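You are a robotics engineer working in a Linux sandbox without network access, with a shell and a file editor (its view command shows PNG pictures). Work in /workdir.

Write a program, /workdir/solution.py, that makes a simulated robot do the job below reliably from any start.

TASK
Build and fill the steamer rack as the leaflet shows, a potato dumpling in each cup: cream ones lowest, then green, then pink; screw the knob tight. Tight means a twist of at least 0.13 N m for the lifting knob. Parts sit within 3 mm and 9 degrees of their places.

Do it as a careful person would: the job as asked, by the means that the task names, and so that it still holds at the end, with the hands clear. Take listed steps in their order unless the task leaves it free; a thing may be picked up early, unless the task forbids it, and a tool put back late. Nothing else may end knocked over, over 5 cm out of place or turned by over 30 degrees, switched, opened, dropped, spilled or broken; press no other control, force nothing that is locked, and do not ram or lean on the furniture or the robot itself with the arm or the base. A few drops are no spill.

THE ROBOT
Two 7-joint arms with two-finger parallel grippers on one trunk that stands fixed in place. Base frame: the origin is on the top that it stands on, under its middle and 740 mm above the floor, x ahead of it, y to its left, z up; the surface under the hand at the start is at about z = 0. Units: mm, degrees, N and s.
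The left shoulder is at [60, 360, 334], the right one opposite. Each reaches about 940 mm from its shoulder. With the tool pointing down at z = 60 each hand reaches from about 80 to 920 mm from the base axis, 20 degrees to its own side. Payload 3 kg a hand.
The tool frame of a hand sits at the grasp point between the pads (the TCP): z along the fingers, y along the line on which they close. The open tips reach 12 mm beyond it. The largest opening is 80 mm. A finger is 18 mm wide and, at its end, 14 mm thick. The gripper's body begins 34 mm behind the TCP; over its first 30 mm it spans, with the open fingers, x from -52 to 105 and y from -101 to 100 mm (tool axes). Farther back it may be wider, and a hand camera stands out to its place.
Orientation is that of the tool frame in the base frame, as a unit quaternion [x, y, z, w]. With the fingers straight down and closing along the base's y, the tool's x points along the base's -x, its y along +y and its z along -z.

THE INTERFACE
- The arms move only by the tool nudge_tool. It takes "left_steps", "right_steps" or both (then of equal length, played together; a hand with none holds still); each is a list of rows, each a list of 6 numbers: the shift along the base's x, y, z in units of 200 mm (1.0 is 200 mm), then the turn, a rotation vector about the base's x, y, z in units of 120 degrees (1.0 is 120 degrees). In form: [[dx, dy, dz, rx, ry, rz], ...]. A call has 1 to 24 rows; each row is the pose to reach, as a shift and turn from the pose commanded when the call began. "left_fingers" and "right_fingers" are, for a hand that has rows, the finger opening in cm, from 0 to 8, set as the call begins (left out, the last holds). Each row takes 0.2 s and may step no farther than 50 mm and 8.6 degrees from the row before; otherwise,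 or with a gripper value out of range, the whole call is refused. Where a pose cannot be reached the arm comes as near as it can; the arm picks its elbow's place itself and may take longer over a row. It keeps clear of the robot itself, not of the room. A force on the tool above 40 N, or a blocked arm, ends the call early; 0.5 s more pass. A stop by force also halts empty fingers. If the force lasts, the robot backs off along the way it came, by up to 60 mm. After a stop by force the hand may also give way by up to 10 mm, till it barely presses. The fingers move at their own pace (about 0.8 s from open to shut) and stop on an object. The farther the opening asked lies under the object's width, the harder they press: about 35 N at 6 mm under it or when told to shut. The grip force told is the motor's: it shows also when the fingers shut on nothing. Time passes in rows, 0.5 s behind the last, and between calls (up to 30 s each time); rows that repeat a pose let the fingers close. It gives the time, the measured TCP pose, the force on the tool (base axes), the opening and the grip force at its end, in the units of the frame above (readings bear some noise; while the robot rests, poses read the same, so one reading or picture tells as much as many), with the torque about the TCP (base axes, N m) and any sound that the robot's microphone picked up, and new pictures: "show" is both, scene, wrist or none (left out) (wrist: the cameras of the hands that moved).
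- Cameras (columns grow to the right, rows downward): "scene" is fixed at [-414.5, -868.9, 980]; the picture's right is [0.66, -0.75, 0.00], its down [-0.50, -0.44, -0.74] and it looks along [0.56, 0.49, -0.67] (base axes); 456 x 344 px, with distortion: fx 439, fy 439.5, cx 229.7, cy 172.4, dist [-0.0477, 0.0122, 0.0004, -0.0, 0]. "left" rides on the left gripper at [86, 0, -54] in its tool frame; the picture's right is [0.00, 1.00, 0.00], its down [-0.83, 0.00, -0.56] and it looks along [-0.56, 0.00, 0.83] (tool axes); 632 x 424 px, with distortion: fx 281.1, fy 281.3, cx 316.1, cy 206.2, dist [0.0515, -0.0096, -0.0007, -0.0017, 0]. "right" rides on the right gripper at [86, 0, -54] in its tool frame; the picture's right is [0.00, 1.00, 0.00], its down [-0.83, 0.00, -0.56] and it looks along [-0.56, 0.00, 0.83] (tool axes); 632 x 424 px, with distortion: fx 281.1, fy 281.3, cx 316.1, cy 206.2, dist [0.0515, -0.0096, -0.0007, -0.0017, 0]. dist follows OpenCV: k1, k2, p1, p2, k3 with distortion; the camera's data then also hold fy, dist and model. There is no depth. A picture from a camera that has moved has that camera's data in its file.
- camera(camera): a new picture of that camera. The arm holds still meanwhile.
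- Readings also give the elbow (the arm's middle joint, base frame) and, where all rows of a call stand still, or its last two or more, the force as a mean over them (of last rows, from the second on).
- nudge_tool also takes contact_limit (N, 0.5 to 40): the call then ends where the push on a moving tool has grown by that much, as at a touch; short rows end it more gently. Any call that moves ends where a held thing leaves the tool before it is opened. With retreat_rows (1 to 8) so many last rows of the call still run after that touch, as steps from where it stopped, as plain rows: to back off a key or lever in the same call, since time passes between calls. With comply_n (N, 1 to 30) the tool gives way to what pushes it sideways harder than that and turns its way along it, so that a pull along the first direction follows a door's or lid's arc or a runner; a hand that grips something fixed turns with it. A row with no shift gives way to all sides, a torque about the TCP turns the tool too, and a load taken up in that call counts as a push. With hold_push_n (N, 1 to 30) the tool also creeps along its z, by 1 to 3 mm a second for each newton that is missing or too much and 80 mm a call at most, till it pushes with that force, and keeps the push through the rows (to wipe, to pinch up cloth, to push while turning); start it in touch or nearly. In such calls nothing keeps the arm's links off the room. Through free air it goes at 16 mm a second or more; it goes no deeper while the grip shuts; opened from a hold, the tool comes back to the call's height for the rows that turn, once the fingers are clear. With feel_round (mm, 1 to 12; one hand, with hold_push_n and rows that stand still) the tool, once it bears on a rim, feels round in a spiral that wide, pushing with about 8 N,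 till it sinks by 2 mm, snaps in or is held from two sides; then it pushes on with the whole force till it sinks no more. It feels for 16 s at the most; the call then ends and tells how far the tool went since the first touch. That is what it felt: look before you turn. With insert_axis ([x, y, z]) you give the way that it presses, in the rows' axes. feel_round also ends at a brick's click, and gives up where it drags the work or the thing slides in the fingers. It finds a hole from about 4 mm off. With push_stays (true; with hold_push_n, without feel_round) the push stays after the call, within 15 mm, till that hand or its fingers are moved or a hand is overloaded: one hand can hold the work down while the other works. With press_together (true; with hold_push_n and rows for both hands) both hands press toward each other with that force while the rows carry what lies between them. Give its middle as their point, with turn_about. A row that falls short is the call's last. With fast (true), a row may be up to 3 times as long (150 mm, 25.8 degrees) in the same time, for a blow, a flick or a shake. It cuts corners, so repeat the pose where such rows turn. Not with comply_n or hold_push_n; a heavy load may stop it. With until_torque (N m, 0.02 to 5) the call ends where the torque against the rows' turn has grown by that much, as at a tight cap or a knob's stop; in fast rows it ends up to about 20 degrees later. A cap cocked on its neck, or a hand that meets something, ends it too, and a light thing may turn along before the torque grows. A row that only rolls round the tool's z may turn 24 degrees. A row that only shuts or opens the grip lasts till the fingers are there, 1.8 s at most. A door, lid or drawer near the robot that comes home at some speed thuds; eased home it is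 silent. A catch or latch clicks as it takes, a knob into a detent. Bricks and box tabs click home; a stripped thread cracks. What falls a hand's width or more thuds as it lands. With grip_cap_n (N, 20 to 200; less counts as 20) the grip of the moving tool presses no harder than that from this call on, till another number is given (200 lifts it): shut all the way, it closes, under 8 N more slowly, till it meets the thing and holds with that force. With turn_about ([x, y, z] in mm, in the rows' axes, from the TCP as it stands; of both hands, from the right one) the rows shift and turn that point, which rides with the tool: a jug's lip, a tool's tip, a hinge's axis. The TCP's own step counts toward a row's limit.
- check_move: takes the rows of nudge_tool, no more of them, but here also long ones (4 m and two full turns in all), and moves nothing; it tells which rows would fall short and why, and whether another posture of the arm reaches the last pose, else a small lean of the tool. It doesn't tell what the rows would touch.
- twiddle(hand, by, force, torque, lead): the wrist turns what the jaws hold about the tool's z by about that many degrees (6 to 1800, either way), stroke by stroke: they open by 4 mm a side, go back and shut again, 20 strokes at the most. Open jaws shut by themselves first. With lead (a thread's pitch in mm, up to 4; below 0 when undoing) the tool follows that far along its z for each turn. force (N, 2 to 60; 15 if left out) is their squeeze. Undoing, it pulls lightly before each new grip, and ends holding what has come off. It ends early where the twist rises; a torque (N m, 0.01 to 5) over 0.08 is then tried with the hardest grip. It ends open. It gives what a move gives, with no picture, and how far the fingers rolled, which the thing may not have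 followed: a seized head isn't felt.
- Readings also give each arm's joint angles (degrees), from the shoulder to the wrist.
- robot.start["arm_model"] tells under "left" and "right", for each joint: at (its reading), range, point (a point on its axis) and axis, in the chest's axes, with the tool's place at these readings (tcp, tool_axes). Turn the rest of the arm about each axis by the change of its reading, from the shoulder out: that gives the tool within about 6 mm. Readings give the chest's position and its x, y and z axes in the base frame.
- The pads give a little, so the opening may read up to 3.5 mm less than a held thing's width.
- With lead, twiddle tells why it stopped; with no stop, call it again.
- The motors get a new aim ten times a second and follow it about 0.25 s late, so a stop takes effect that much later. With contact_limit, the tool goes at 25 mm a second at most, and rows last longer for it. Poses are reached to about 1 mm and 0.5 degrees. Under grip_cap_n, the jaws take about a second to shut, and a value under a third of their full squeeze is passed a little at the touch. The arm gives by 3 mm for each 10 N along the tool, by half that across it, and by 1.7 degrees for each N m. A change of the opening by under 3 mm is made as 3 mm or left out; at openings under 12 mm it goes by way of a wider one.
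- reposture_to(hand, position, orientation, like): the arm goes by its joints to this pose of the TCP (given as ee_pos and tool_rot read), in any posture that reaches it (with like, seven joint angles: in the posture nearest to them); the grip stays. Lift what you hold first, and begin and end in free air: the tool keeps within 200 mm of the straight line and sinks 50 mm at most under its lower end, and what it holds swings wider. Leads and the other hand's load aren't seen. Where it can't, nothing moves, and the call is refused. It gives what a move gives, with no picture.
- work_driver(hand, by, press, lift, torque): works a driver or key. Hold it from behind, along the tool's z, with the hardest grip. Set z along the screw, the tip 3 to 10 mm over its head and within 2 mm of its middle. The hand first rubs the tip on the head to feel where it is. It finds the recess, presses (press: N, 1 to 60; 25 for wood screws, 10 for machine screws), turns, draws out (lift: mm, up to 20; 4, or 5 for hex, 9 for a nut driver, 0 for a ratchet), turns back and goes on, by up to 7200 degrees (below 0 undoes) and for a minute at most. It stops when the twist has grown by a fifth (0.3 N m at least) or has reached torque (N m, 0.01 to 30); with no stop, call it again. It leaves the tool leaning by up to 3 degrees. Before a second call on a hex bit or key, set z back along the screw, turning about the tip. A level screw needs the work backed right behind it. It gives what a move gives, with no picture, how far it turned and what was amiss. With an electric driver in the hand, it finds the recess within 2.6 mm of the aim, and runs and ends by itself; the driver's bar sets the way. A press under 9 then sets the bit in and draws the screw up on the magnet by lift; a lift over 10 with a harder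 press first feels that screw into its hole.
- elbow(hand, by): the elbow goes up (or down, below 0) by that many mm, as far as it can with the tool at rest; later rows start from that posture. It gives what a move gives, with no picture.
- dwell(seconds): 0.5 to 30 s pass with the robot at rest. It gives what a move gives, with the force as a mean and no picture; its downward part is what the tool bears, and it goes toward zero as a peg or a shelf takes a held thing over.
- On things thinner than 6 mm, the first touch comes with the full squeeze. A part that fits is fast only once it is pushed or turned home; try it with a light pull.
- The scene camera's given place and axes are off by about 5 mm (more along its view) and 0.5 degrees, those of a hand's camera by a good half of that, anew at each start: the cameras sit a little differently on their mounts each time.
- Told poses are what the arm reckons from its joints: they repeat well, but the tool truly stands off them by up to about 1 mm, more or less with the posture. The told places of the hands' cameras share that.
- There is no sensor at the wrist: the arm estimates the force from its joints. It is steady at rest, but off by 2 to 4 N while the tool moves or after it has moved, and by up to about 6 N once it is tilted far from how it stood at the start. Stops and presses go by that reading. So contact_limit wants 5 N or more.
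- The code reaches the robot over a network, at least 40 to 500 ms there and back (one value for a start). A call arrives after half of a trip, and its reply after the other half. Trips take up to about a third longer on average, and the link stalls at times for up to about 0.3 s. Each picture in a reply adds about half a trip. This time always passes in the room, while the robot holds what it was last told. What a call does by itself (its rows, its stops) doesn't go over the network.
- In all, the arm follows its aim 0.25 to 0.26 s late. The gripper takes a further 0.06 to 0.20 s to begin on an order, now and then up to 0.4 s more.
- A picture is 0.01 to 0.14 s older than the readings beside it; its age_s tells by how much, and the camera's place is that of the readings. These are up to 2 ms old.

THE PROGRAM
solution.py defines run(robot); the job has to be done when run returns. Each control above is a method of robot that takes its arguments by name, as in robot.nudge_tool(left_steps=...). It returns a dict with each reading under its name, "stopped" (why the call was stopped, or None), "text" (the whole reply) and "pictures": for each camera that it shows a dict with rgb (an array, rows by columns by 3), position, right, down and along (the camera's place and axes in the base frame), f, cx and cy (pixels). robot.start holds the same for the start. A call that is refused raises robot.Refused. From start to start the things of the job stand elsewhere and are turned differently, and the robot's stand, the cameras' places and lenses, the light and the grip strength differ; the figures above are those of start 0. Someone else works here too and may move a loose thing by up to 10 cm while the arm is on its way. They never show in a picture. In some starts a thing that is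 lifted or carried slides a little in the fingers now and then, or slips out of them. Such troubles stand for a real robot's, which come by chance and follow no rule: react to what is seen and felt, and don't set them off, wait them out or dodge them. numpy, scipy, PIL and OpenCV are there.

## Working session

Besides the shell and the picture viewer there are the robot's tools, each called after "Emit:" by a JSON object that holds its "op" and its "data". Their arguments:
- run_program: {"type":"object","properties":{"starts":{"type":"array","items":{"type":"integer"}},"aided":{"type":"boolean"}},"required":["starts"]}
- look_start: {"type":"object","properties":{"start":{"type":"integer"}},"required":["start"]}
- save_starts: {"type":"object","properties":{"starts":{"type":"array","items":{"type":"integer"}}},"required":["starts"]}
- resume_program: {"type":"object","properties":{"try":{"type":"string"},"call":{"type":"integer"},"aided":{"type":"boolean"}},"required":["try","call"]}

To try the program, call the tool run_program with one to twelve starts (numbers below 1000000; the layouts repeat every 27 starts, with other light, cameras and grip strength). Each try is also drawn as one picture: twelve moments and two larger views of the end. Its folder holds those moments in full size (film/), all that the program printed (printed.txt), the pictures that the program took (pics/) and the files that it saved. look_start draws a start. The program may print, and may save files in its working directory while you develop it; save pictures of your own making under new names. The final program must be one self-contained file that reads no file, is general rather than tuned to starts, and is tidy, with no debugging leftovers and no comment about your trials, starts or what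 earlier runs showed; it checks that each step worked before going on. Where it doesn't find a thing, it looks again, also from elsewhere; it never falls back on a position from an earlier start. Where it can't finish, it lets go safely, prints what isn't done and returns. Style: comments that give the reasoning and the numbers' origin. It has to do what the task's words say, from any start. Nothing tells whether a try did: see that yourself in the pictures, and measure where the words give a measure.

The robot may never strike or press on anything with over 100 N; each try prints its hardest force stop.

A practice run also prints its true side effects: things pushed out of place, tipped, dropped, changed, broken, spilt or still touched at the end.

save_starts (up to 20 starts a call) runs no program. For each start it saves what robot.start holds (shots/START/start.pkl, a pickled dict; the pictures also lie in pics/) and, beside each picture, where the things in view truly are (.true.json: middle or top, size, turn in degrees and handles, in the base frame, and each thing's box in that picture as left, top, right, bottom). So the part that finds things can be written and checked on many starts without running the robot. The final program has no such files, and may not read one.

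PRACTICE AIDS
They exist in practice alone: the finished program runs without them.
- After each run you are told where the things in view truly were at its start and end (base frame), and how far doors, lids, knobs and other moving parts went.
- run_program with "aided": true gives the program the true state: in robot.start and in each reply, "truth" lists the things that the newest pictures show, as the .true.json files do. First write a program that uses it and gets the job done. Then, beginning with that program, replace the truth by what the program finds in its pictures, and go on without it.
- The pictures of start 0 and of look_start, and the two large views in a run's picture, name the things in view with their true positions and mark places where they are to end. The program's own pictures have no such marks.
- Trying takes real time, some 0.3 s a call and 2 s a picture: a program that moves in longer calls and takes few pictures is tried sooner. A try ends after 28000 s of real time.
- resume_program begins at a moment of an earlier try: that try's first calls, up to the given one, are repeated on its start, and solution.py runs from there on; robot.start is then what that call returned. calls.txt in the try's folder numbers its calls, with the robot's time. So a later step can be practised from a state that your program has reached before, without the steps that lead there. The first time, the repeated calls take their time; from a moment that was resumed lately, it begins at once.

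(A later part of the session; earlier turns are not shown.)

```bash
cd /workdir; cat src/40_room.py src/50_hand.py
```

```text
# ---------------------------------------------------------------- the arm in the room

def finger_boxes(opening):
    """Both fingers as boxes (low and high corner) in the tool's frame: tip, slant, root."""
    boxes = []
    for x, y0, y1, z0, z1 in ((9, 0, 15, -7, 12), (10, 8, 21, -16, -7), (10.5, 11, 27, -36, -16)):
        for side in (1, -1):
            ys = sorted([side * (opening / 2 + y0), side * (opening / 2 + y1)])
            boxes.append([[-x, ys[0], z0], [x, ys[1], z1]])
    return np.array(boxes, float)


def box_corners(low, high):
    return np.where(np.indices((2, 2, 2)).reshape(3, -1).T, high, low)


def prism(outline, y0, y1, step):
    """Points on the mantle of a prism along the tool's y with this outline in x and z."""
    corners = np.array(outline, float)
    rim = np.vstack([np.linspace(a, b, int(np.linalg.norm(b - a) / step) + 1, endpoint=False)
                     for a, b in zip(corners, np.roll(corners, -1, 0))])
    return np.array([[x, y, z] for x, z in rim
                     for y in np.linspace(y0, y1, int((y1 - y0) / step) + 2)])


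# The hand's body in the tool's frame, measured in pictures of it.
HAND_BODY = np.vstack([
    prism([(23, -34), (32, -60), (32, -75), (-32, -75), (-32, -60), (-23, -34)], -101, 101, 7),
    prism([(33, -85), (33, -160), (-33, -160), (-33, -85)], -95, 95, 12),
    prism([(-25, -44), (-25, -84), (-52, -84), (-52, -44)], -16, 16, 7),
    prism([(73, -63), (91.5, -50), (104.5, -69), (86, -82)], -13, 13, 6),
    prism([(31, -84), (73, -66), (80, -76), (31, -94)], -6, 6, 7),
    *[ring(46, z, 36) for z in range(-107, -170, -10)]])


def hand_points(opening):
    fingers = [prism([(low[0], low[2]), (high[0], low[2]), (high[0], high[2]), (low[0], high[2])],
                     low[1], high[1], 6.5) for low, high in finger_boxes(opening)]
    return np.vstack(fingers + [HAND_BODY])


SHOULDER = np.array([60.0, -360.0, 334.0])
LAST_JOINT = np.radians(np.arange(-204, 115, 4.0))


def posture(poses):
    """For each pose: degrees left to the nearest joint limit, the elbow, the wrist, and the
    wrist's axis towards the forearm's side piece.

    The links' lengths and the limits are those of robot.start["arm_model"]. For each angle
    of the last joint the rest follows in closed form; the arm likes its elbow high."""
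    def dot(a, b):
        return (a * b).sum(-1)

    x, y, z = (axes_of(poses)[:, None, :, k] for k in range(3))
    crank = np.sin(LAST_JOINT)[:, None] * y - np.cos(LAST_JOINT)[:, None] * x
    wrist = poses[:, None, :3] - 207 * z - 88 * crank
    span = wrist - SHOULDER
    a, b = 316 * 384 - 82.5 ** 2, 82.5 * (316 + 384)
    with np.errstate(invalid="ignore"):
        q4 = np.arctan2(b, a) + np.arccos((dot(span, span) - 316 ** 2 - 384 ** 2 - 2 * 82.5 ** 2)
                                          / (2 * np.hypot(a, b)))
        along = 316 * np.cos(q4) + 82.5 * np.sin(q4) + 384
        aside = 82.5 * np.cos(q4) - 316 * np.sin(q4) - 82.5
        q6 = (np.arctan2(dot(span, crank), dot(span, z)) % (2 * np.pi)
              - np.arccos(along / np.hypot(dot(span, z), dot(span, crank))))
        forearm = np.cos(q6)[..., None] * z + np.sin(q6)[..., None] * crank
        offset = (span - along[..., None] * forearm) / aside[..., None]
        q2 = np.arccos(np.cos(q4) * forearm[..., 2] - np.sin(q4) * offset[..., 2])
        q5 = np.arccos(np.clip(dot(np.cross(forearm, offset), np.cross(crank, z)), -1, 1))
    q2, q4, q5, q6 = np.degrees([q2, q4, q5, q6])
    slack = np.nan_to_num(np.min([99 - q2, 174 - q4, 164 - q5, q6 + 33, 179 - q6], 0), nan=-90)
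    elbow = np.nan_to_num(wrist - 384 * forearm + 82.5 * offset)
    rows, best = np.arange(len(poses)), (elbow[..., 2] + 40 * np.minimum(slack, 6)).argmax(1)
    # A limit that is only avoided by swinging the elbow far down counts as reached.
    sunk = elbow[..., 2].max(1) - elbow[rows, best, 2]
    spare = np.minimum(slack[rows, best], (110 - sunk) / 10)
    # The last joint's range, as a yaw from the direction in which the arm reaches.
    turn = poses[:, 3] - bearing(poses[:, :3] - SHOULDER)
    return (np.min([spare, turn + 115, 195 - turn], 0), elbow[rows, best], wrist[rows, best],
            np.cross(crank, z)[rows, best])


class Room:
    """What the arm has to miss: upright columns (x, y, radius, top) and the leaning leaflet.
    As nothing overhangs, a pose that is clear can be reached and left straight from above."""

    def __init__(self, columns, leaflet, shunned=()):
        # The bases of both arms and the mast between them.
        robot = [[60, -360, 85, 400], [60, 360, 95, 700], [0, 0, 85, 900]]
        self.columns = np.array([*robot, *columns], float)
        self.leaflet, self.shunned = leaflet, shunned

    def gap(self, points, enough, own_base=True):
        """Each point's distance from the nearest obstacle but the table, up to `enough`."""
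        gap = np.full(len(points), float(enough))
        low, high = points.min(0) - enough, points.max(0) + enough
        for x, y, radius, top in self.columns[0 if own_base else 1:]:
            if top > low[2] and low[0] - radius < x < high[0] + radius \
                    and low[1] - radius < y < high[1] + radius:
                side = np.hypot(points[:, 0] - x, points[:, 1] - y) - radius
                gap = np.minimum(gap, np.maximum(side, points[:, 2] - top))
        if self.leaflet is not None:
            # It leans back by 30 degrees or more and is under 300 mm high.
            middle, back, half = self.leaflet
            behind, along = (points - middle) @ back, (points - middle) @ np.cross(UP, back)
            gap = np.minimum(gap, np.max([0.5 * points[:, 2] - 0.87 * behind, abs(along) - half,
                                          points[:, 2] - 300], 0))
        return gap

    def clearance(self, poses, points, enough=12.0):
        """For each pose, the least gap of these points of the tool's frame and of the forearm;
        far below zero where the arm does not reach."""
        out = np.full(len(poses), -99.0)
        if not len(poses):
            return out
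        spare, elbows, wrists, sides = posture(poses)
        for k in np.flatnonzero(spare > 0.5):
            axes = axes_of(poses[k])
            # Wrist and forearm as balls of 62 mm; the side piece stands out to 130 mm.
            neck = poses[k, :3] - np.outer([190, 230], axes[:, 2])
            forearm = np.linspace(wrists[k], elbows[k], 9)[:5]
            links = np.vstack([neck, forearm, forearm + 35 * sides[k], forearm + 70 * sides[k]])
            arm = min(self.gap(links, 62 + enough, own_base=False).min(), links[:, 2].min()) - 62
            out[k] = min(arm, self.gap(points @ axes.T + poses[k, :3], enough).min())
        return out


YAWS = np.arange(-170, 270, 5.0)


def poses_for(point, held, yaws, pitch):
    """The poses at these yaws that bring the tool frame's point `held` to `point`."""
    poses = np.array([pose(point, yaw, pitch) for yaw in yaws])
    poses[:, :3] -= axes_of(poses) @ held
    return poses


def best_of(poses, room, points, rise, enough=12.0):
    """The pose with the widest margin, and that margin: the lesser of the clearance in mm and
    the degrees that the joints have to spare, there and up to `rise` above it."""
    spare = np.min([posture(lifted(poses, dz))[0] for dz in np.linspace(0, rise, 4)], 0)
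    clearance = np.full(len(poses), -99.0)
    clearance[spare > 0] = room.clearance(poses[spare > 0], points, enough)
    margin = np.minimum(clearance, spare)
    # A pose like one that has failed is tried again only where nothing else will do.
    for failed in room.shunned:
        alike = (abs(poses - failed) < [20, 20, 70, 18, 8, 20]).all(1)
        margin[alike] = np.minimum(margin[alike], 2.1 + margin[alike] / 100)
    turn = poses[:, 3] - bearing(poses[:, :3] - SHOULDER)
    best = np.argmax(margin + (clearance + spare) / 8 - abs(turn - 30) / 150)
    return poses[best], margin[best]
# ---------------------------------------------------------------- moving the hand

NO_LOAD = np.zeros((0, 3))


def steps_along(waypoints, stride):
    """Poses after the first waypoint, at most `stride` mm and 8 degrees apart."""
    steps = []
    for a, b in zip(waypoints, waypoints[1:]):
        count = max(np.linalg.norm((b - a)[:3]) / stride, np.linalg.norm((b - a)[3:]) / 8)
        steps.extend(np.linspace(a, b, int(np.ceil(count)) + 1)[1:])
    return np.array(steps or waypoints[-1:])


def rows_for(start, poses):
    """The poses as rows of nudge_tool."""
    turns = Rotation.from_matrix(axes_of(poses) @ axes_of(start).T).as_rotvec(degrees=True)
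    # Past half a revolution the turn goes on, and does not swing round the other way.
    for before, turn in zip(turns, turns[1:]):
        if np.linalg.norm(turn - before) > 180:
            turn *= 1 - 360 / np.linalg.norm(turn)
    return np.hstack([(poses[:, :3] - start[:3]) / 200, turns / 120]).tolist()


class Hand:
    """One of the hands: its moves, its grip and its camera."""

    def __init__(self, robot, side, check_load=lambda: None):
        self.robot, self.side, self.check_load = robot, side, check_load
        self.mount = np.zeros(6)
        self.pose = np.zeros(6)
        self.note(robot.start)
        picture = robot.start["pictures"][side]
        to_camera = camera_axes(picture).T
        self.tool_in_camera = (to_camera @ (self.pose[:3] - picture["position"]),
                               to_camera @ axes_of(self.pose))

    def note(self, reply):
        """Takes in the readings of a reply."""
        axes = Rotation.from_quat(reply[self.side + "_tool_rot"]).as_matrix()
        self.pose = pose_from(reply[self.side + "_ee_pos"], axes, self.pose[3])
        self.opening, self.grip = reply[self.side + "_width"], reply[self.side + "_grasp_force"]
        self.force = np.array(reply[self.side + "_wrist_force"])
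        return reply

    def nudge(self, poses, opening=None, **options):
        """One call through these poses; tells why it was stopped, if it was."""
        rows = {self.side + "_steps": rows_for(self.pose, np.array(poses))}
        if opening is not None:
            rows[self.side + "_fingers"] = float(np.clip(opening / 10, 0, 8))
        stopped = self.note(self.robot.nudge_tool(**rows, **options))["stopped"]
        if stopped and "held thing" in stopped:
            # A soft thing that gives way is reported as lost too; if it is not, the move goes on.
            self.check_load()
            rest = np.array(poses)[max(int(re.search(r"row (\d+)", stopped)[1]) - 2, 0):]
            return self.follow(rest, **options)
        return stopped

    def follow(self, waypoints, stride=45.0, **options):
        """Goes through the waypoints and comes to rest; tells why it was stopped, if it was."""
        steps = steps_along([self.pose, *waypoints], stride)
        steps = np.vstack([steps, steps[-1], steps[-1]])
        # Twenty rows keep the turn of a call under half a revolution.
        for part in np.array_split(steps, int(np.ceil(len(steps) / 20))):
            stopped = self.nudge(part, **options)
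            if stopped:
                return stopped
            if np.linalg.norm((part[-1] - self.pose)[:3]) > 6 or abs(part[-1] - self.pose)[3:].max() > 4:
                return "out of reach"
        return None

    def go(self, *waypoints, **options):
        stopped = self.follow(waypoints, **options)
        if stopped:
            raise Trouble(f"a move was cut short: {stopped}")

    def shift(self, offsets, **options):
        """One call of plain shifts. Turns by tenths of a degree would only wind up the
        friction in the wrist, so fine moves leave them out."""
        return self.nudge([self.pose + np.r_[offset, 0, 0, 0] for offset in offsets], **options)

    def point(self, held):
        """Where this point of the tool's frame is now."""
        return self.pose[:3] + axes_of(self.pose) @ held

    def centre(self, held, goal, within):
        """Brings a point of the tool's frame to the goal. The joints stick and slip by
        up to a millimetre, so this takes some tries."""
        for _ in range(8):
            miss = goal - self.point(held)
            if np.hypot(*miss[:2]) < within and abs(miss[2]) < 1.0:
                break
            self.shift([0.8 * miss] * 3)

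    def feel_down(self, depth, limit=6.0):
        """Goes slowly down by up to `depth`; tells whether it met something."""
        count = min(int(depth / 2) + 1, 22)
        stopped = self.shift(np.outer(np.minimum(np.arange(1, count + 2), count), -UP * depth / count),
                             contact_limit=limit)
        if stopped and "force" not in stopped:
            raise Trouble(f"a move was cut short: {stopped}")
        return bool(stopped)

    def fingers(self, opening):
        self.nudge([self.pose] * 3, opening=opening)

    def look(self):
        picture = self.robot.camera(camera=self.side)["pictures"][self.side]
        return View(picture, self.mount, self.tool_in_camera, self.opening)

    def aimed_at(self, point, distance, yaw, pitch):
        """The pose whose camera has this point in the middle of its picture."""
        shift, axes = self.tool_in_camera
        return poses_for(point, axes.T @ (distance * UP - shift), [yaw], pitch)[0]

    def reaches(self, waypoints):
        """Whether the arm, as it stands, can follow the waypoints without meeting itself."""
        steps = steps_along([self.pose, *waypoints], 20)
        steps = steps[np.unique(np.linspace(0, len(steps) - 1, 24).round().astype(int))]
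        reply = self.robot.check_move(**{self.side + "_steps": rows_for(self.pose, steps)})
        return "fall short" not in reply["text"]

    def ways_to(self, goal, room, load, margin):
        """Ways to the goal, the lowest first, that keep the hand and its load this far clear of
        everything, but for the first stretch straight up and the last one straight down."""
        points = np.vstack([hand_points(self.opening), load])

        def is_clear(poses):
            # Above 42 mm they also miss a loose thing that has been moved unseen.
            lowest = poses[:, 2] + (axes_of(poses)[:, 2] @ points.T).min(1)
            return (room.clearance(poses, points, margin + 1) >= margin) & (lowest >= 42)

        def clear_above(q):
            poses = np.array([lifted(q, dz) for dz in range(0, 300, 10)])
            return poses[np.argmax(is_clear(poses))]

        def raised(q, z, out):
            return pose(at_height(q, z) + out * heading(bearing(q[:3] - SHOULDER)), *q[3:])

        first, last = clear_above(self.pose), clear_above(goal)
        # A bulge keeps the elbow off its limits: outward near the shoulder, inward far from it.
        bulges = [(0, 0, 0)] + [(a * size, size, b * size) for size in (70, -70, 140, -140)
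                                for a, b in ((0, 0), (1, 0), (0, 1))]
        for top, outs in product(np.arange(max(first[2], last[2]), 460, 30), bulges):
            way = [first, *(raised(q, top, out)
                            for q, out in zip((first, (first + last) / 2, last), outs)), last]
            steps = steps_along(way, 20)
            if is_clear(steps[::4]).all() and is_clear(steps).all():
                yield way + [goal]

    def travel(self, goal, room, load=NO_LOAD, onward=0.0):
        """Goes to the goal by a way that also lets it go `onward` straight down from there."""
        for margin in (15, 6):
            for way in islice(self.ways_to(goal, room, load, margin), 8):
                if self.reaches(way + [lifted(goal, -onward)]):
                    return self.go(*way, stride=28.0 if len(load) else 45.0)
        raise Trouble("there is no clear way")
```

```bash
cd /workdir; cat src/60_parts.py; sed -n 1,380p src/70_job.py
```

```text
# ---------------------------------------------------------------- what is where

# Each kind of thing as columns: radius and height.
SHAPES = {"tray": [(TRAY_R, CUP_TOP), (HUB_R, HUB_TOP)], "lid": [(LID_R, PLATE), (HUB_R, LID_TOP)],
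          "tube": [(TUBE_R, TUBE_H)], "knob": [(KNOB_R, KNOB_H)],
          **{colour: [(DUMPLING_R, 22), (17, 26), (11, DUMPLING_H)] for colour in COLOURS}}


class Thing:
    """A loose part: its kind, the middle of its underside and its yaw."""

    def __init__(self, kind, at, yaw=0.0):
        self.kind, self.at, self.yaw = kind, at, yaw

    def columns(self):
        return [[*self.at[:2], radius, self.at[2] + top] for radius, top in SHAPES[self.kind]]


class Rack:
    """The foot and what sits on its post."""

    def __init__(self):
        self.post, self.yaw = None, 0.0
        self.parts = []
        # The top tray: its turn from the post's yaw and which of its cups are filled.
        self.twist, self.filled = 0.0, set()
        self.tight = False

    @property
    def seat(self):
        """The height at which the next part comes to rest."""
        return COLLAR_TOP + sum(SHAPES[kind][-1][1] for kind in self.parts)

    @property
    def floor(self):
        """The height of the top tray's underside."""
        return COLLAR_TOP + STOREY * (self.parts.count("tray") - 1)

    @property
    def colour(self):
        """The colour that belongs on the top tray."""
        return COLOURS[self.parts.count("tray") - 1]

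    @property
    def next(self):
        """The kind of thing that the leaflet asks for next; None when all is done."""
        if self.parts[-1:] == ["tube"] and len(self.filled) < 4:
            return self.colour
        return None if self.tight else (STACK + ["twist"])[len(self.parts)]

    @property
    def rim(self):
        """Radius and height of the uppermost disc."""
        if "lid" in self.parts:
            return LID_R, COLLAR_TOP + 3 * STOREY + PLATE
        return (TRAY_R, self.floor + PLATE) if self.parts else (FOOT_R, FOOT_RIM)

    def cups(self):
        return at_height(self.post, self.floor) + CUPS @ spin(self.yaw + self.twist).T

    def move_to(self, post, yaw):
        self.post, self.yaw = post, self.yaw + wrap(yaw - self.yaw, 90)

    def columns(self):
        middle = list(self.post[:2])
        corners = self.post + ring(POST_HALF, 0, 4) @ spin(self.yaw + 45).T
        columns = [middle + [3, POST_TOP], middle + [POST_HALF, POST_SHOULDER + 1],
                   middle + [HUB_R, self.seat], middle + [FOOT_R, FOOT_RIM + 6],
                   *[[*corner[:2], 2.1, POST_SHOULDER + 1] for corner in corners]]
        if self.parts:
            columns.append(middle + [TRAY_R, self.floor + CUP_TOP])
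            for cup in self.cups()[sorted(self.filled)]:
                columns += Thing(COLOURS[0], cup + (PLATE + 1) * UP).columns()
        if "lid" in self.parts:
            columns.append(middle + [*self.rim])
        if "knob" in self.parts:
            columns.append(middle + [KNOB_R, POST_TOP + KNOB_H])
        return columns


class Hold:
    """How a part sits in the hand: the middle of its underside and its axes in the tool's frame."""

    def __init__(self, thing, tcp, tool_axes, at, axes):
        self.thing = thing
        self.at, self.axes = tool_axes.T @ (at - tcp), tool_axes.T @ axes

    @property
    def middle(self):
        return self.at + self.axes[:, 2] * SHAPES[self.thing.kind][-1][1] / 2

    def seen_from(self, view):
        """The part's place and axes in the room when this picture was taken."""
        return view.tcp + view.tool_axes @ self.at, view.tool_axes @ self.axes

    def carry(self, point, part_yaw, yaw_near):
        """The hand's pose that has the part level at this point and yaw."""
        axes = spin(part_yaw) @ self.axes.T
        return pose_from(point - axes @ self.at, axes, yaw_near)

    def poses(self, point, part_yaws):
        """All such poses, also those that differ by a full turn of the wrist."""
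        poses = np.array([self.carry(point, part_yaw, near) for part_yaw in part_yaws
                          for near in (0, 110)])
        return np.unique(poses.round(3), axis=0)

    def points(self):
        rings = [ring(share * radius, z, int(share * radius) + 4) for share in (0.2, 0.6, 1)
                 for radius, top in SHAPES[self.thing.kind] for z in (0, top)]
        return np.vstack(rings) @ self.axes.T + self.at


def name_of(kind):
    return kind + " dumpling" if kind in COLOURS else kind.replace("twist", "knob's tightening")
# ---------------------------------------------------------------- the job

# For each part: the opening to come down with, the widths that tell a good grip, and grips as
# pitch, height of the TCP and how far it stays short of the part's axis. The heights put the
# pads' lower corners just above the plate, or as low as the hand's body allows.
GRIPS = {"tray": (34, (22, 27), [(-45, 22.0, 3.0)]),
         "tube": (40, (19, 25), [(-45, 22.0, 4.0), (-38, 23.0, 5.0), (-55, 24.0, 5.5)]),
         "lid": (40, (22, 27), [(-35, 19.5, 0.0), (-25, 19.0, -2.0)]),
         "knob": (52, (29, 38), [(0, 21.0, 0.0)])}
# Grips that are no good at the post, but serve to bring a part out of a tight corner.
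SPARE_GRIPS = {"tray": [(0, 17.0, 0.0), (-25, 20.0, 0.0), (15, 19.0, 0.0)],
               "tube": [(0, 20.0, 0.0), (-22, 21.0, 0.0), (20, 21.0, 0.0)],
               "lid": [(0, 16.5, 0.0), (15, 18.5, 0.0)], "knob": [(12, 22.0, 0.0)]}
DUMPLING_PITCHES = (-50, -45, -40, -35, -25, -15, 14, 22)
# A dumpling is 38 to 40 mm wide and pushes back with 0.8 N for each mm; 7 N dent it.
DUMPLING_GRIP = 36.6
# From this height of the TCP, all that hangs from the hand passes over the post.
OVER_POST = 225.0
# The twist asked for, call by call: well over the 0.13 N m, as the arm only estimates it.
# The filled rack stands that by its weight; should it turn along, less is asked.
TWISTS, LAST_TWIST = (0.3, 0.3, 0.3, 0.25, 0.2), 0.35
# Sweeps over the table, as x, yaw and pitch; the later ones look behind what hid a thing.
SWEEPS = ((390, 0, -38), (440, 15, -25), (300, -25, -45))


def dumpling_in_hand(pitch):
    """A dumpling's middle in the tool's frame: near the pads' lowest corner, since the
    fingers have to stay above the cup's rim."""
    return np.array([np.clip(pitch / 6, -4.5, 4.5), 0, 7.5])


def finger_depth(pitch):
    """How far the fingers reach below the TCP."""
    return 12 * np.cos(np.radians(pitch)) + 9 * abs(np.sin(np.radians(pitch)))


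class Job:
    def __init__(self, robot):
        self.robot = robot
        self.hand, self.left = Hand(robot, "right", self.check_load), Hand(robot, "left")
        self.table = self.leaflet = None
        self.things, self.board = [], []
        self.rack = Rack()
        # The held part, the pose in which it was taken, and whether it is round the post.
        self.hold, self.taken_at, self.threaded = None, None, False
        self.goal, self.shunned = None, []
        self.troubles, self.rack_in_doubt = 0, False

    def room(self, without=None):
        columns = [c for thing in self.things if thing is not without for c in thing.columns()]
        if self.rack.post is not None:
            columns += self.rack.columns()
            # Someone may have moved the rack by 100 mm.
            columns += [[*self.rack.post[:2], 100 + TRAY_R, POST_TOP]] * self.rack_in_doubt
        return Room(columns + self.board, self.leaflet, self.shunned)

    def travel(self, goal, onward=0.0):
        self.goal = lifted(goal, -onward)
        self.hand.travel(goal, self.room(), self.hold.points() if self.hold else NO_LOAD, onward)

    def loose(self, kind):
        found = [thing for thing in self.things if thing.kind == kind]
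        if not found:
            raise Trouble(f"no loose {name_of(kind)} is in sight")
        return found

    # ------------------------------------------------------------ looking

    def survey(self):
        """Looks over the table from above the post's and the leaflet's reach."""
        hand, views = self.hand, []
        x, yaw, pitch = SWEEPS[max(self.troubles - 1, 0) % len(SWEEPS)]
        if hand.pose[2] < 250 and self.rack.post is None:
            hand.go(lifted(hand.pose, 250 - hand.pose[2]))
        for y in [-430, -130, 170] if hand.pose[1] < -130 else [170, -130, -430]:
            self.travel(hand.aimed_at([x, y, 0], 425, yaw, pitch))
            views.append(hand.look())
        if self.table is None:
            self.table = table_tint(views[1])
        self.take_stock(views)
        return views

    def take_stock(self, views):
        table, rack = self.table, self.rack
        self.leaflet = find_leaflet(views, table) or self.leaflet
        discs = {"tray": (TRAY_R, PLATE), "lid": (LID_R, PLATE), "foot": (FOOT_R, FOOT_RIM)}
        seen = []
        for view in views:
            found = find_discs(view, table, discs)
            found += [("tube", at) for at in find_tubes(view, *below_camera(view, TUBE_H))]
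            found += [("knob", at) for at in find_knobs(view, table)]
            found = [Thing(kind, at_height(at, 0)) for kind, at in found]
            found += [Thing(*dumpling) for dumpling in find_dumplings(view, table)]
            seen += [(view.eye, thing) for thing in found]
        # Of several sightings of one thing, the steepest is the truest.
        seen.sort(key=lambda sighting: apart(sighting[0], sighting[1].at))
        if not rack.parts:
            rack.post = next((thing.at for _, thing in seen if thing.kind == "foot"), rack.post)
        if rack.post is None:
            raise Trouble("the foot is not in sight")
        # What seems to lie behind the leaflet or the rack is printed or sits on them.
        paper, steel = Room([], self.leaflet), Room(rack.columns()[2:], None)
        self.things = []
        for eye, thing in seen:
            sight = np.linspace(thing.at + 15 * UP, eye, 40)
            if (thing.kind != "foot" and paper.gap(thing.at[None], 1)[0] > 0
                    and steel.gap(sight, 1).min() > -3 and apart(thing.at, rack.post) > FOOT_R
                    and all(apart(thing.at, other.at) > 20 for other in self.things)):
                self.things.append(thing)
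        self.board += [[*thing.at[:2], 52, BOARD_TOP] for thing in self.things
                       if thing.at[2] > 0 and all(apart(thing.at, c) > 20 for c in self.board)]

    def calibrate(self):
        """The camera sits some millimetres off its told place; the post allows half of one."""
        hand, views, fits = self.hand, [], []
        tray = max(self.loose("tray"), key=lambda thing: thing.at[0])
        for yaw, pitch in ((-10, -34), (60, -10), (125, -34)):
            self.travel(hand.aimed_at(tray.at, 190, yaw, pitch))
            views.append(hand.look())
            fits.append(fit_tray(views[-1], tray.at, np.eye(3)))
            if fits[-1] is None:
                raise Trouble("the tray's perforations were not found")
        mount, slack = calibrate(views, fits, hand.mount)
        if slack > 0.6:
            raise Trouble("the views of the tray do not agree")
        hand.mount = mount

    def eye_at(self, point, pitch, distance=0.0):
        """The best pose with the camera at this point, or aimed at it from a distance."""
        shift, axes = self.hand.tool_in_camera
        return best_of(poses_for(point, axes.T @ (distance * UP - shift), YAWS, pitch), self.room(),
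                       hand_points(self.hand.opening), 0, 20)[0]

    def find_post(self):
        """Measures the post's top from three sides; from straight above it hardly shows."""
        hand, rack = self.hand, self.rack
        for _ in range(2):
            middle = self.eye_at(at_height(rack.post, max(272, rack.seat + 116)), -25)
            views = []
            for way in (-100, 0, 100):
                self.travel(middle + np.r_[27 * heading(middle[3] + way), 0, 0, 0])
                views.append(hand.look())
            post = fit_post(views, rack.post, rack.seat)
            if post and apart(post[0], rack.post) < 4:
                say('   post', post[0] - rack.post, wrap(post[1] - rack.yaw, 90))
                return rack.move_to(*post)
            say('   POST?', post)
            rack.post = self.find_rack(self.look_down_on_rack())
        raise Trouble("the post was not found")

    def find_rack(self, view):
        """The middle of the rack's uppermost rim, in a view from above it."""
        found = [at for _, at in find_discs(view, self.table, {"rack": self.rack.rim}, 0.45)
                 if apart(at, self.rack.post) < 130]
        if not found:
            raise Trouble("the rack is not where it was")
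        return at_height(found[0], 0)

    def look_down_on_rack(self):
        """A view from straight above the rack, which is followed if it has been moved."""
        rack = self.rack
        for _ in range(3):
            self.travel(self.eye_at(at_height(rack.post, 400), -32))
            view = self.hand.look()
            middle = self.find_rack(view)
            if apart(middle, rack.post) < 6:
                return view
            rack.post = middle
        raise Trouble("the rack does not keep still")

    # ------------------------------------------------------------ the foot

    def stand_rack(self):
        """Sets the rack where all four cups can be filled. A cup that points at the shoulder
        cannot, so a face of the post has to; and nearer than 340 mm the elbow is at its end."""
        hand, rack = self.hand, self.rack
        out = apart(rack.post, SHOULDER)
        if 340 < out < 420 and abs(wrap(rack.yaw - bearing(rack.post - SHOULDER), 90)) < 10:
            return
        others = Room([c for thing in self.things for c in thing.columns()] + self.board, self.leaflet)
        spots = [at_height(SHOULDER, 0) + out * heading(way)
                 for out in range(345, 410, 10) for way in range(5, 50, 3)]

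        def merit(spot):
            there = others.gap(spot[None], 150)[0] - TRAY_R
            on_the_way = others.gap(np.linspace(rack.post, spot, 12)[1:], 150).min() - FOOT_R
            return (min(there, 45) - 20 * max(4 - on_the_way, 0) - apart(spot, rack.post) / 5
                    - abs(apart(spot, SHOULDER) - 370) / 4)

        spot = max(spots, key=merit)
        turn = wrap(bearing(spot - SHOULDER) - rack.yaw, 90)
        height = max(POST_SHOULDER - 6, rack.seat + 13)
        grip, _ = best_of(poses_for(at_height(rack.post, height), np.zeros(3),
                                    rack.yaw + np.arange(-270, 271, 90), 0),
                          self.room(), HAND_BODY, 45, 8)
        say('   stand', rack.post, spot, turn, merit(spot))
        hand.fingers(40)
        self.travel(lifted(grip, OVER_POST - height), OVER_POST - height)
        if apart(self.find_rack(hand.look()), rack.post) > 6:
            raise Trouble("the rack has been moved")
        hand.go(grip, stride=10, contact_limit=10)
        hand.fingers(0)
        if not 8 < hand.opening < 12:
            raise Trouble("the fingers missed the post")
        # The arm gives by 3 to 5 mm under the rack's weight.
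        hand.go(lifted(hand.pose, 10), stride=3)
        hand.go(pose(at_height(spot, hand.pose[2]), grip[3] + turn, 0), stride=8)
        rack.move_to(spot, rack.yaw + turn)
        hand.shift(np.outer([2, 4, 6, 8, 10, 10], -UP))
        hand.fingers(40)
        self.find_post()

    # ------------------------------------------------------------ taking

    def plan_part(self, thing, grips):
        """The best of these grips on a part, and its margin."""
        plans = []
        for rank, (pitch, height, short) in enumerate(grips):
            # The pads' corners fit only into the gaps between a tray's cups.
            yaws = thing.yaw + np.arange(-270, 361, 90) if thing.kind == "tray" else YAWS
            held = axes_of(pose(UP, 0, pitch)).T @ [-short, 0, -height]
            grip, margin = best_of(poses_for(thing.at, held, yaws, pitch), self.room(thing),
                                   hand_points(GRIPS[thing.kind][0]), 50)
            plans.append((margin > 2, min(margin, 8) - rank, grip, margin))
        return max(plans, key=lambda plan: plan[:2])[2:]

    def measure(self, view, thing):
        """Corrects a loose thing's place from a close look."""
        found = []
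        if thing.kind == "tray":
            fit = fit_tray(view, thing.at, np.eye(3), 2)
            found = [(fit.origin, fit.yaw)] if fit else []
        elif thing.kind == "lid":
            hole = fit_hole(view, thing.at + LID_TOP * UP)
            found = [hole] if hole else []
        elif thing.kind == "tube":
            top = fit_tube(view, thing.at + TUBE_H * UP)
            found = [] if top is None else [(top, 0.0)]
        elif thing.kind == "knob":
            neck = fit_neck(view, thing.at)
            found = [] if neck is None else [(neck, 0.0)]
        else:
            seen = find_dumplings(view, self.table, thing.at[2])
            found = [(at, 0.0) for colour, at in seen if colour == thing.kind]
            # A neighbour that has been moved may be in the fingers' way.
            self.things += [Thing(colour, at) for colour, at in seen if 30 < apart(at, thing.at) < 75
                            and all(apart(at, other.at) > 14 for other in self.things)
                            and apart(at, self.rack.post) > TRAY_R]
        found = sorted(found, key=lambda place: apart(place[0], thing.at))
        if not found or apart(found[0][0], thing.at) > 30:
            raise Trouble(f"the {name_of(thing.kind)} is not where it was")
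        say('   seen', thing.kind, found[0][0], found[0][0] - thing.at, found[0][1])
        thing.at, thing.yaw = at_height(found[0][0], thing.at[2]), found[0][1]

    def take(self, thing, plan):
        """Hovers over the grip that `plan` chooses until a close look agrees with what was
        known of the thing; then takes the thing and lifts it a little."""
        hand, hover, name = self.hand, 32, name_of(thing.kind)
        opening = 52 if thing.kind in COLOURS else GRIPS[thing.kind][0]
        for _ in range(4):
            grip, margin = plan()
            if margin < 1:
                raise Trouble(f"there is no room to take the {name}")
            if abs(hand.opening - opening) > 3:
                hand.fingers(opening)
            self.travel(lifted(grip, hover), hover)
            at, yaw, known = thing.at, thing.yaw, len(self.things)
            self.measure(hand.look(), thing)
            turn = wrap(thing.yaw - yaw, 90) if thing.kind == "tray" else 0.0
            if apart(thing.at, at) < 5 and abs(turn) < 4 and len(self.things) == known:
                break
        else:
            raise Trouble(f"the {name} does not keep still")
        grip = pose(thing.at + spin(turn) @ (grip[:3] - at), grip[3] + turn, grip[4])
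        hand.go(lifted(grip, 12), stride=8)
        hand.centre(np.zeros(3), grip[:3] + 12 * UP, 0.7)
        if hand.feel_down(hand.pose[2] - grip[2], 8) and hand.pose[2] > grip[2] + 3:
            raise Trouble(f"the fingers met something beside the {name}")
        if not self.pinch(thing.kind):
            raise Trouble(f"the fingers missed the {name}")
        say('   grip', grip, hand.pose[:3] - grip[:3], hand.opening, hand.grip, margin)
        self.things.remove(thing)
        self.hold = Hold(thing, hand.pose[:3], axes_of(hand.pose), thing.at, spin(thing.yaw))
        self.taken_at = hand.pose
        hand.go(lifted(hand.pose, 35), stride=10)
        self.check_hold(hand.look())

    def pinch(self, kind):
        """Shuts the fingers; tells whether they have stopped where they should."""
        hand = self.hand
        if kind not in COLOURS:
            hand.fingers(0)
            return GRIPS[kind][1][0] < hand.opening < GRIPS[kind][1][1]
        for _ in range(3):
            # On a soft thing the fingers overshoot and may settle too wide to hold it.
            hand.fingers(DUMPLING_GRIP)
            hand.note(self.robot.dwell(seconds=1.2))
            if hand.opening < DUMPLING_GRIP + 0.9:
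                return True
            say('   loose', hand.opening, hand.grip)
            hand.fingers(52)
        return False

    def take_part(self, kind):
        """Takes the part of this kind that the growing rack would be most in the way of."""
        things = sorted(self.loose(kind), key=lambda thing: apart(thing.at, self.rack.post))
        grips = GRIPS[kind][2]
        thing = next((thing for thing in things if self.plan_part(thing, grips)[1] > 2), None)
        if thing is None:
            thing = max(things, key=lambda thing: self.plan_part(thing, SPARE_GRIPS[kind])[1])
            self.take(thing, lambda: self.plan_part(thing, SPARE_GRIPS[kind]))
            self.set_aside()
        self.take(thing, lambda: self.plan_part(thing, grips))

    def set_aside(self):
        """Sets the held thing down where the hand has room all round it."""
        hold, room = self.hold, self.room()
        if hold.thing.kind in COLOURS and self.board:
            spots = np.array([[x, y, BOARD_TOP] for x, y, *_ in self.board])
        else:
            spots = np.array([at_height(SHOULDER, 0) + out * heading(way)
                              for out in range(380, 600, 30) for way in range(-20, 80, 5)])
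        radius = SHAPES[hold.thing.kind][0][0]
        gaps = room.gap(spots + UP, radius + 120) - radius
        for k in np.argsort(abs(np.linalg.norm(spots - SHOULDER, axis=1) - 560) / 5 - gaps)[:12]:
            place, margin = best_of(hold.poses(spots[k], np.arange(0, 360, 15.0)), room,
                                    hand_points(self.hand.opening + 14), 50)
            if gaps[k] > 8 and margin > 2:
                say('   aside', spots[k], gaps[k], place, margin)
                return self.put_down(place)
        raise Trouble(f"there is no room to set the {name_of(hold.thing.kind)} down")

    def put_down(self, place):
        hand, hold = self.hand, self.hold
        self.travel(lifted(place, 20), 20)
        hand.feel_down(19.5)
        hold.thing.at = at_height(hand.point(hold.at), (place[:3] + axes_of(place) @ hold.at)[2])
        hold.thing.yaw = bearing((axes_of(hand.pose) @ hold.axes)[:, 0])
        self.things.append(hold.thing)
        self.let_go(hand.opening + 12)

    def still_holds(self):
        """A dumpling is too soft to be felt; its colour has to show between the pads."""
        kind = self.hold.thing.kind
        if kind not in COLOURS:
            return self.hand.opening > 15
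        view = self.hand.look()
        core = view.project(self.hand.point(self.hold.middle) + ring(10, 0, 12))
        return colour_masks(look_up(view.tints(self.table), core))[kind].mean() > 0.6

    def check_load(self):
        if self.hold and not self.still_holds():
            raise Trouble(f"the {name_of(self.hold.thing.kind)} has slipped out of the fingers")

    def check_hold(self, view):
        """Measures how the held thing sits in the fingers."""
        thing = self.hold.thing
        at, axes = expected = self.hold.seen_from(view)
        if thing.kind == "tray":
            fit = fit_tray(view, at, axes, 2)
            at, axes = (fit.origin, fit.axes) if fit else (None, None)
        elif thing.kind in COLOURS:
            rise = DUMPLING_H / 2 * axes[:, 2]
            middle = fit_dumpling(view, view.tints(self.table), at + rise, thing.kind)
            at = None if middle is None else middle - rise
        elif thing.kind == "knob":
            at = fit_neck(view, at)
        elif thing.kind == "lid":
            top = LID_TOP * axes[:, 2]
            hole, yaw, clearness = fit_square([view], at + top, [(HOLE_HALF, (at + top)[2])], 2.4)
            say('   square', clearness)
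            at = hole - top if clearness > 1.4 else None
            axes = spin(wrap(yaw - bearing(axes[:, 0]), 90)) @ axes
        else:
            top = TUBE_H * axes[:, 2]
            end, clearness = fit_rings(view, at + top, (TUBE_BORE, TUBE_R), 5)
            say('   rings', clearness)
            at = end - top if clearness > 1.5 else None
        if at is None:
            raise Trouble(f"the {name_of(thing.kind)} is not in the fingers as it was")
```

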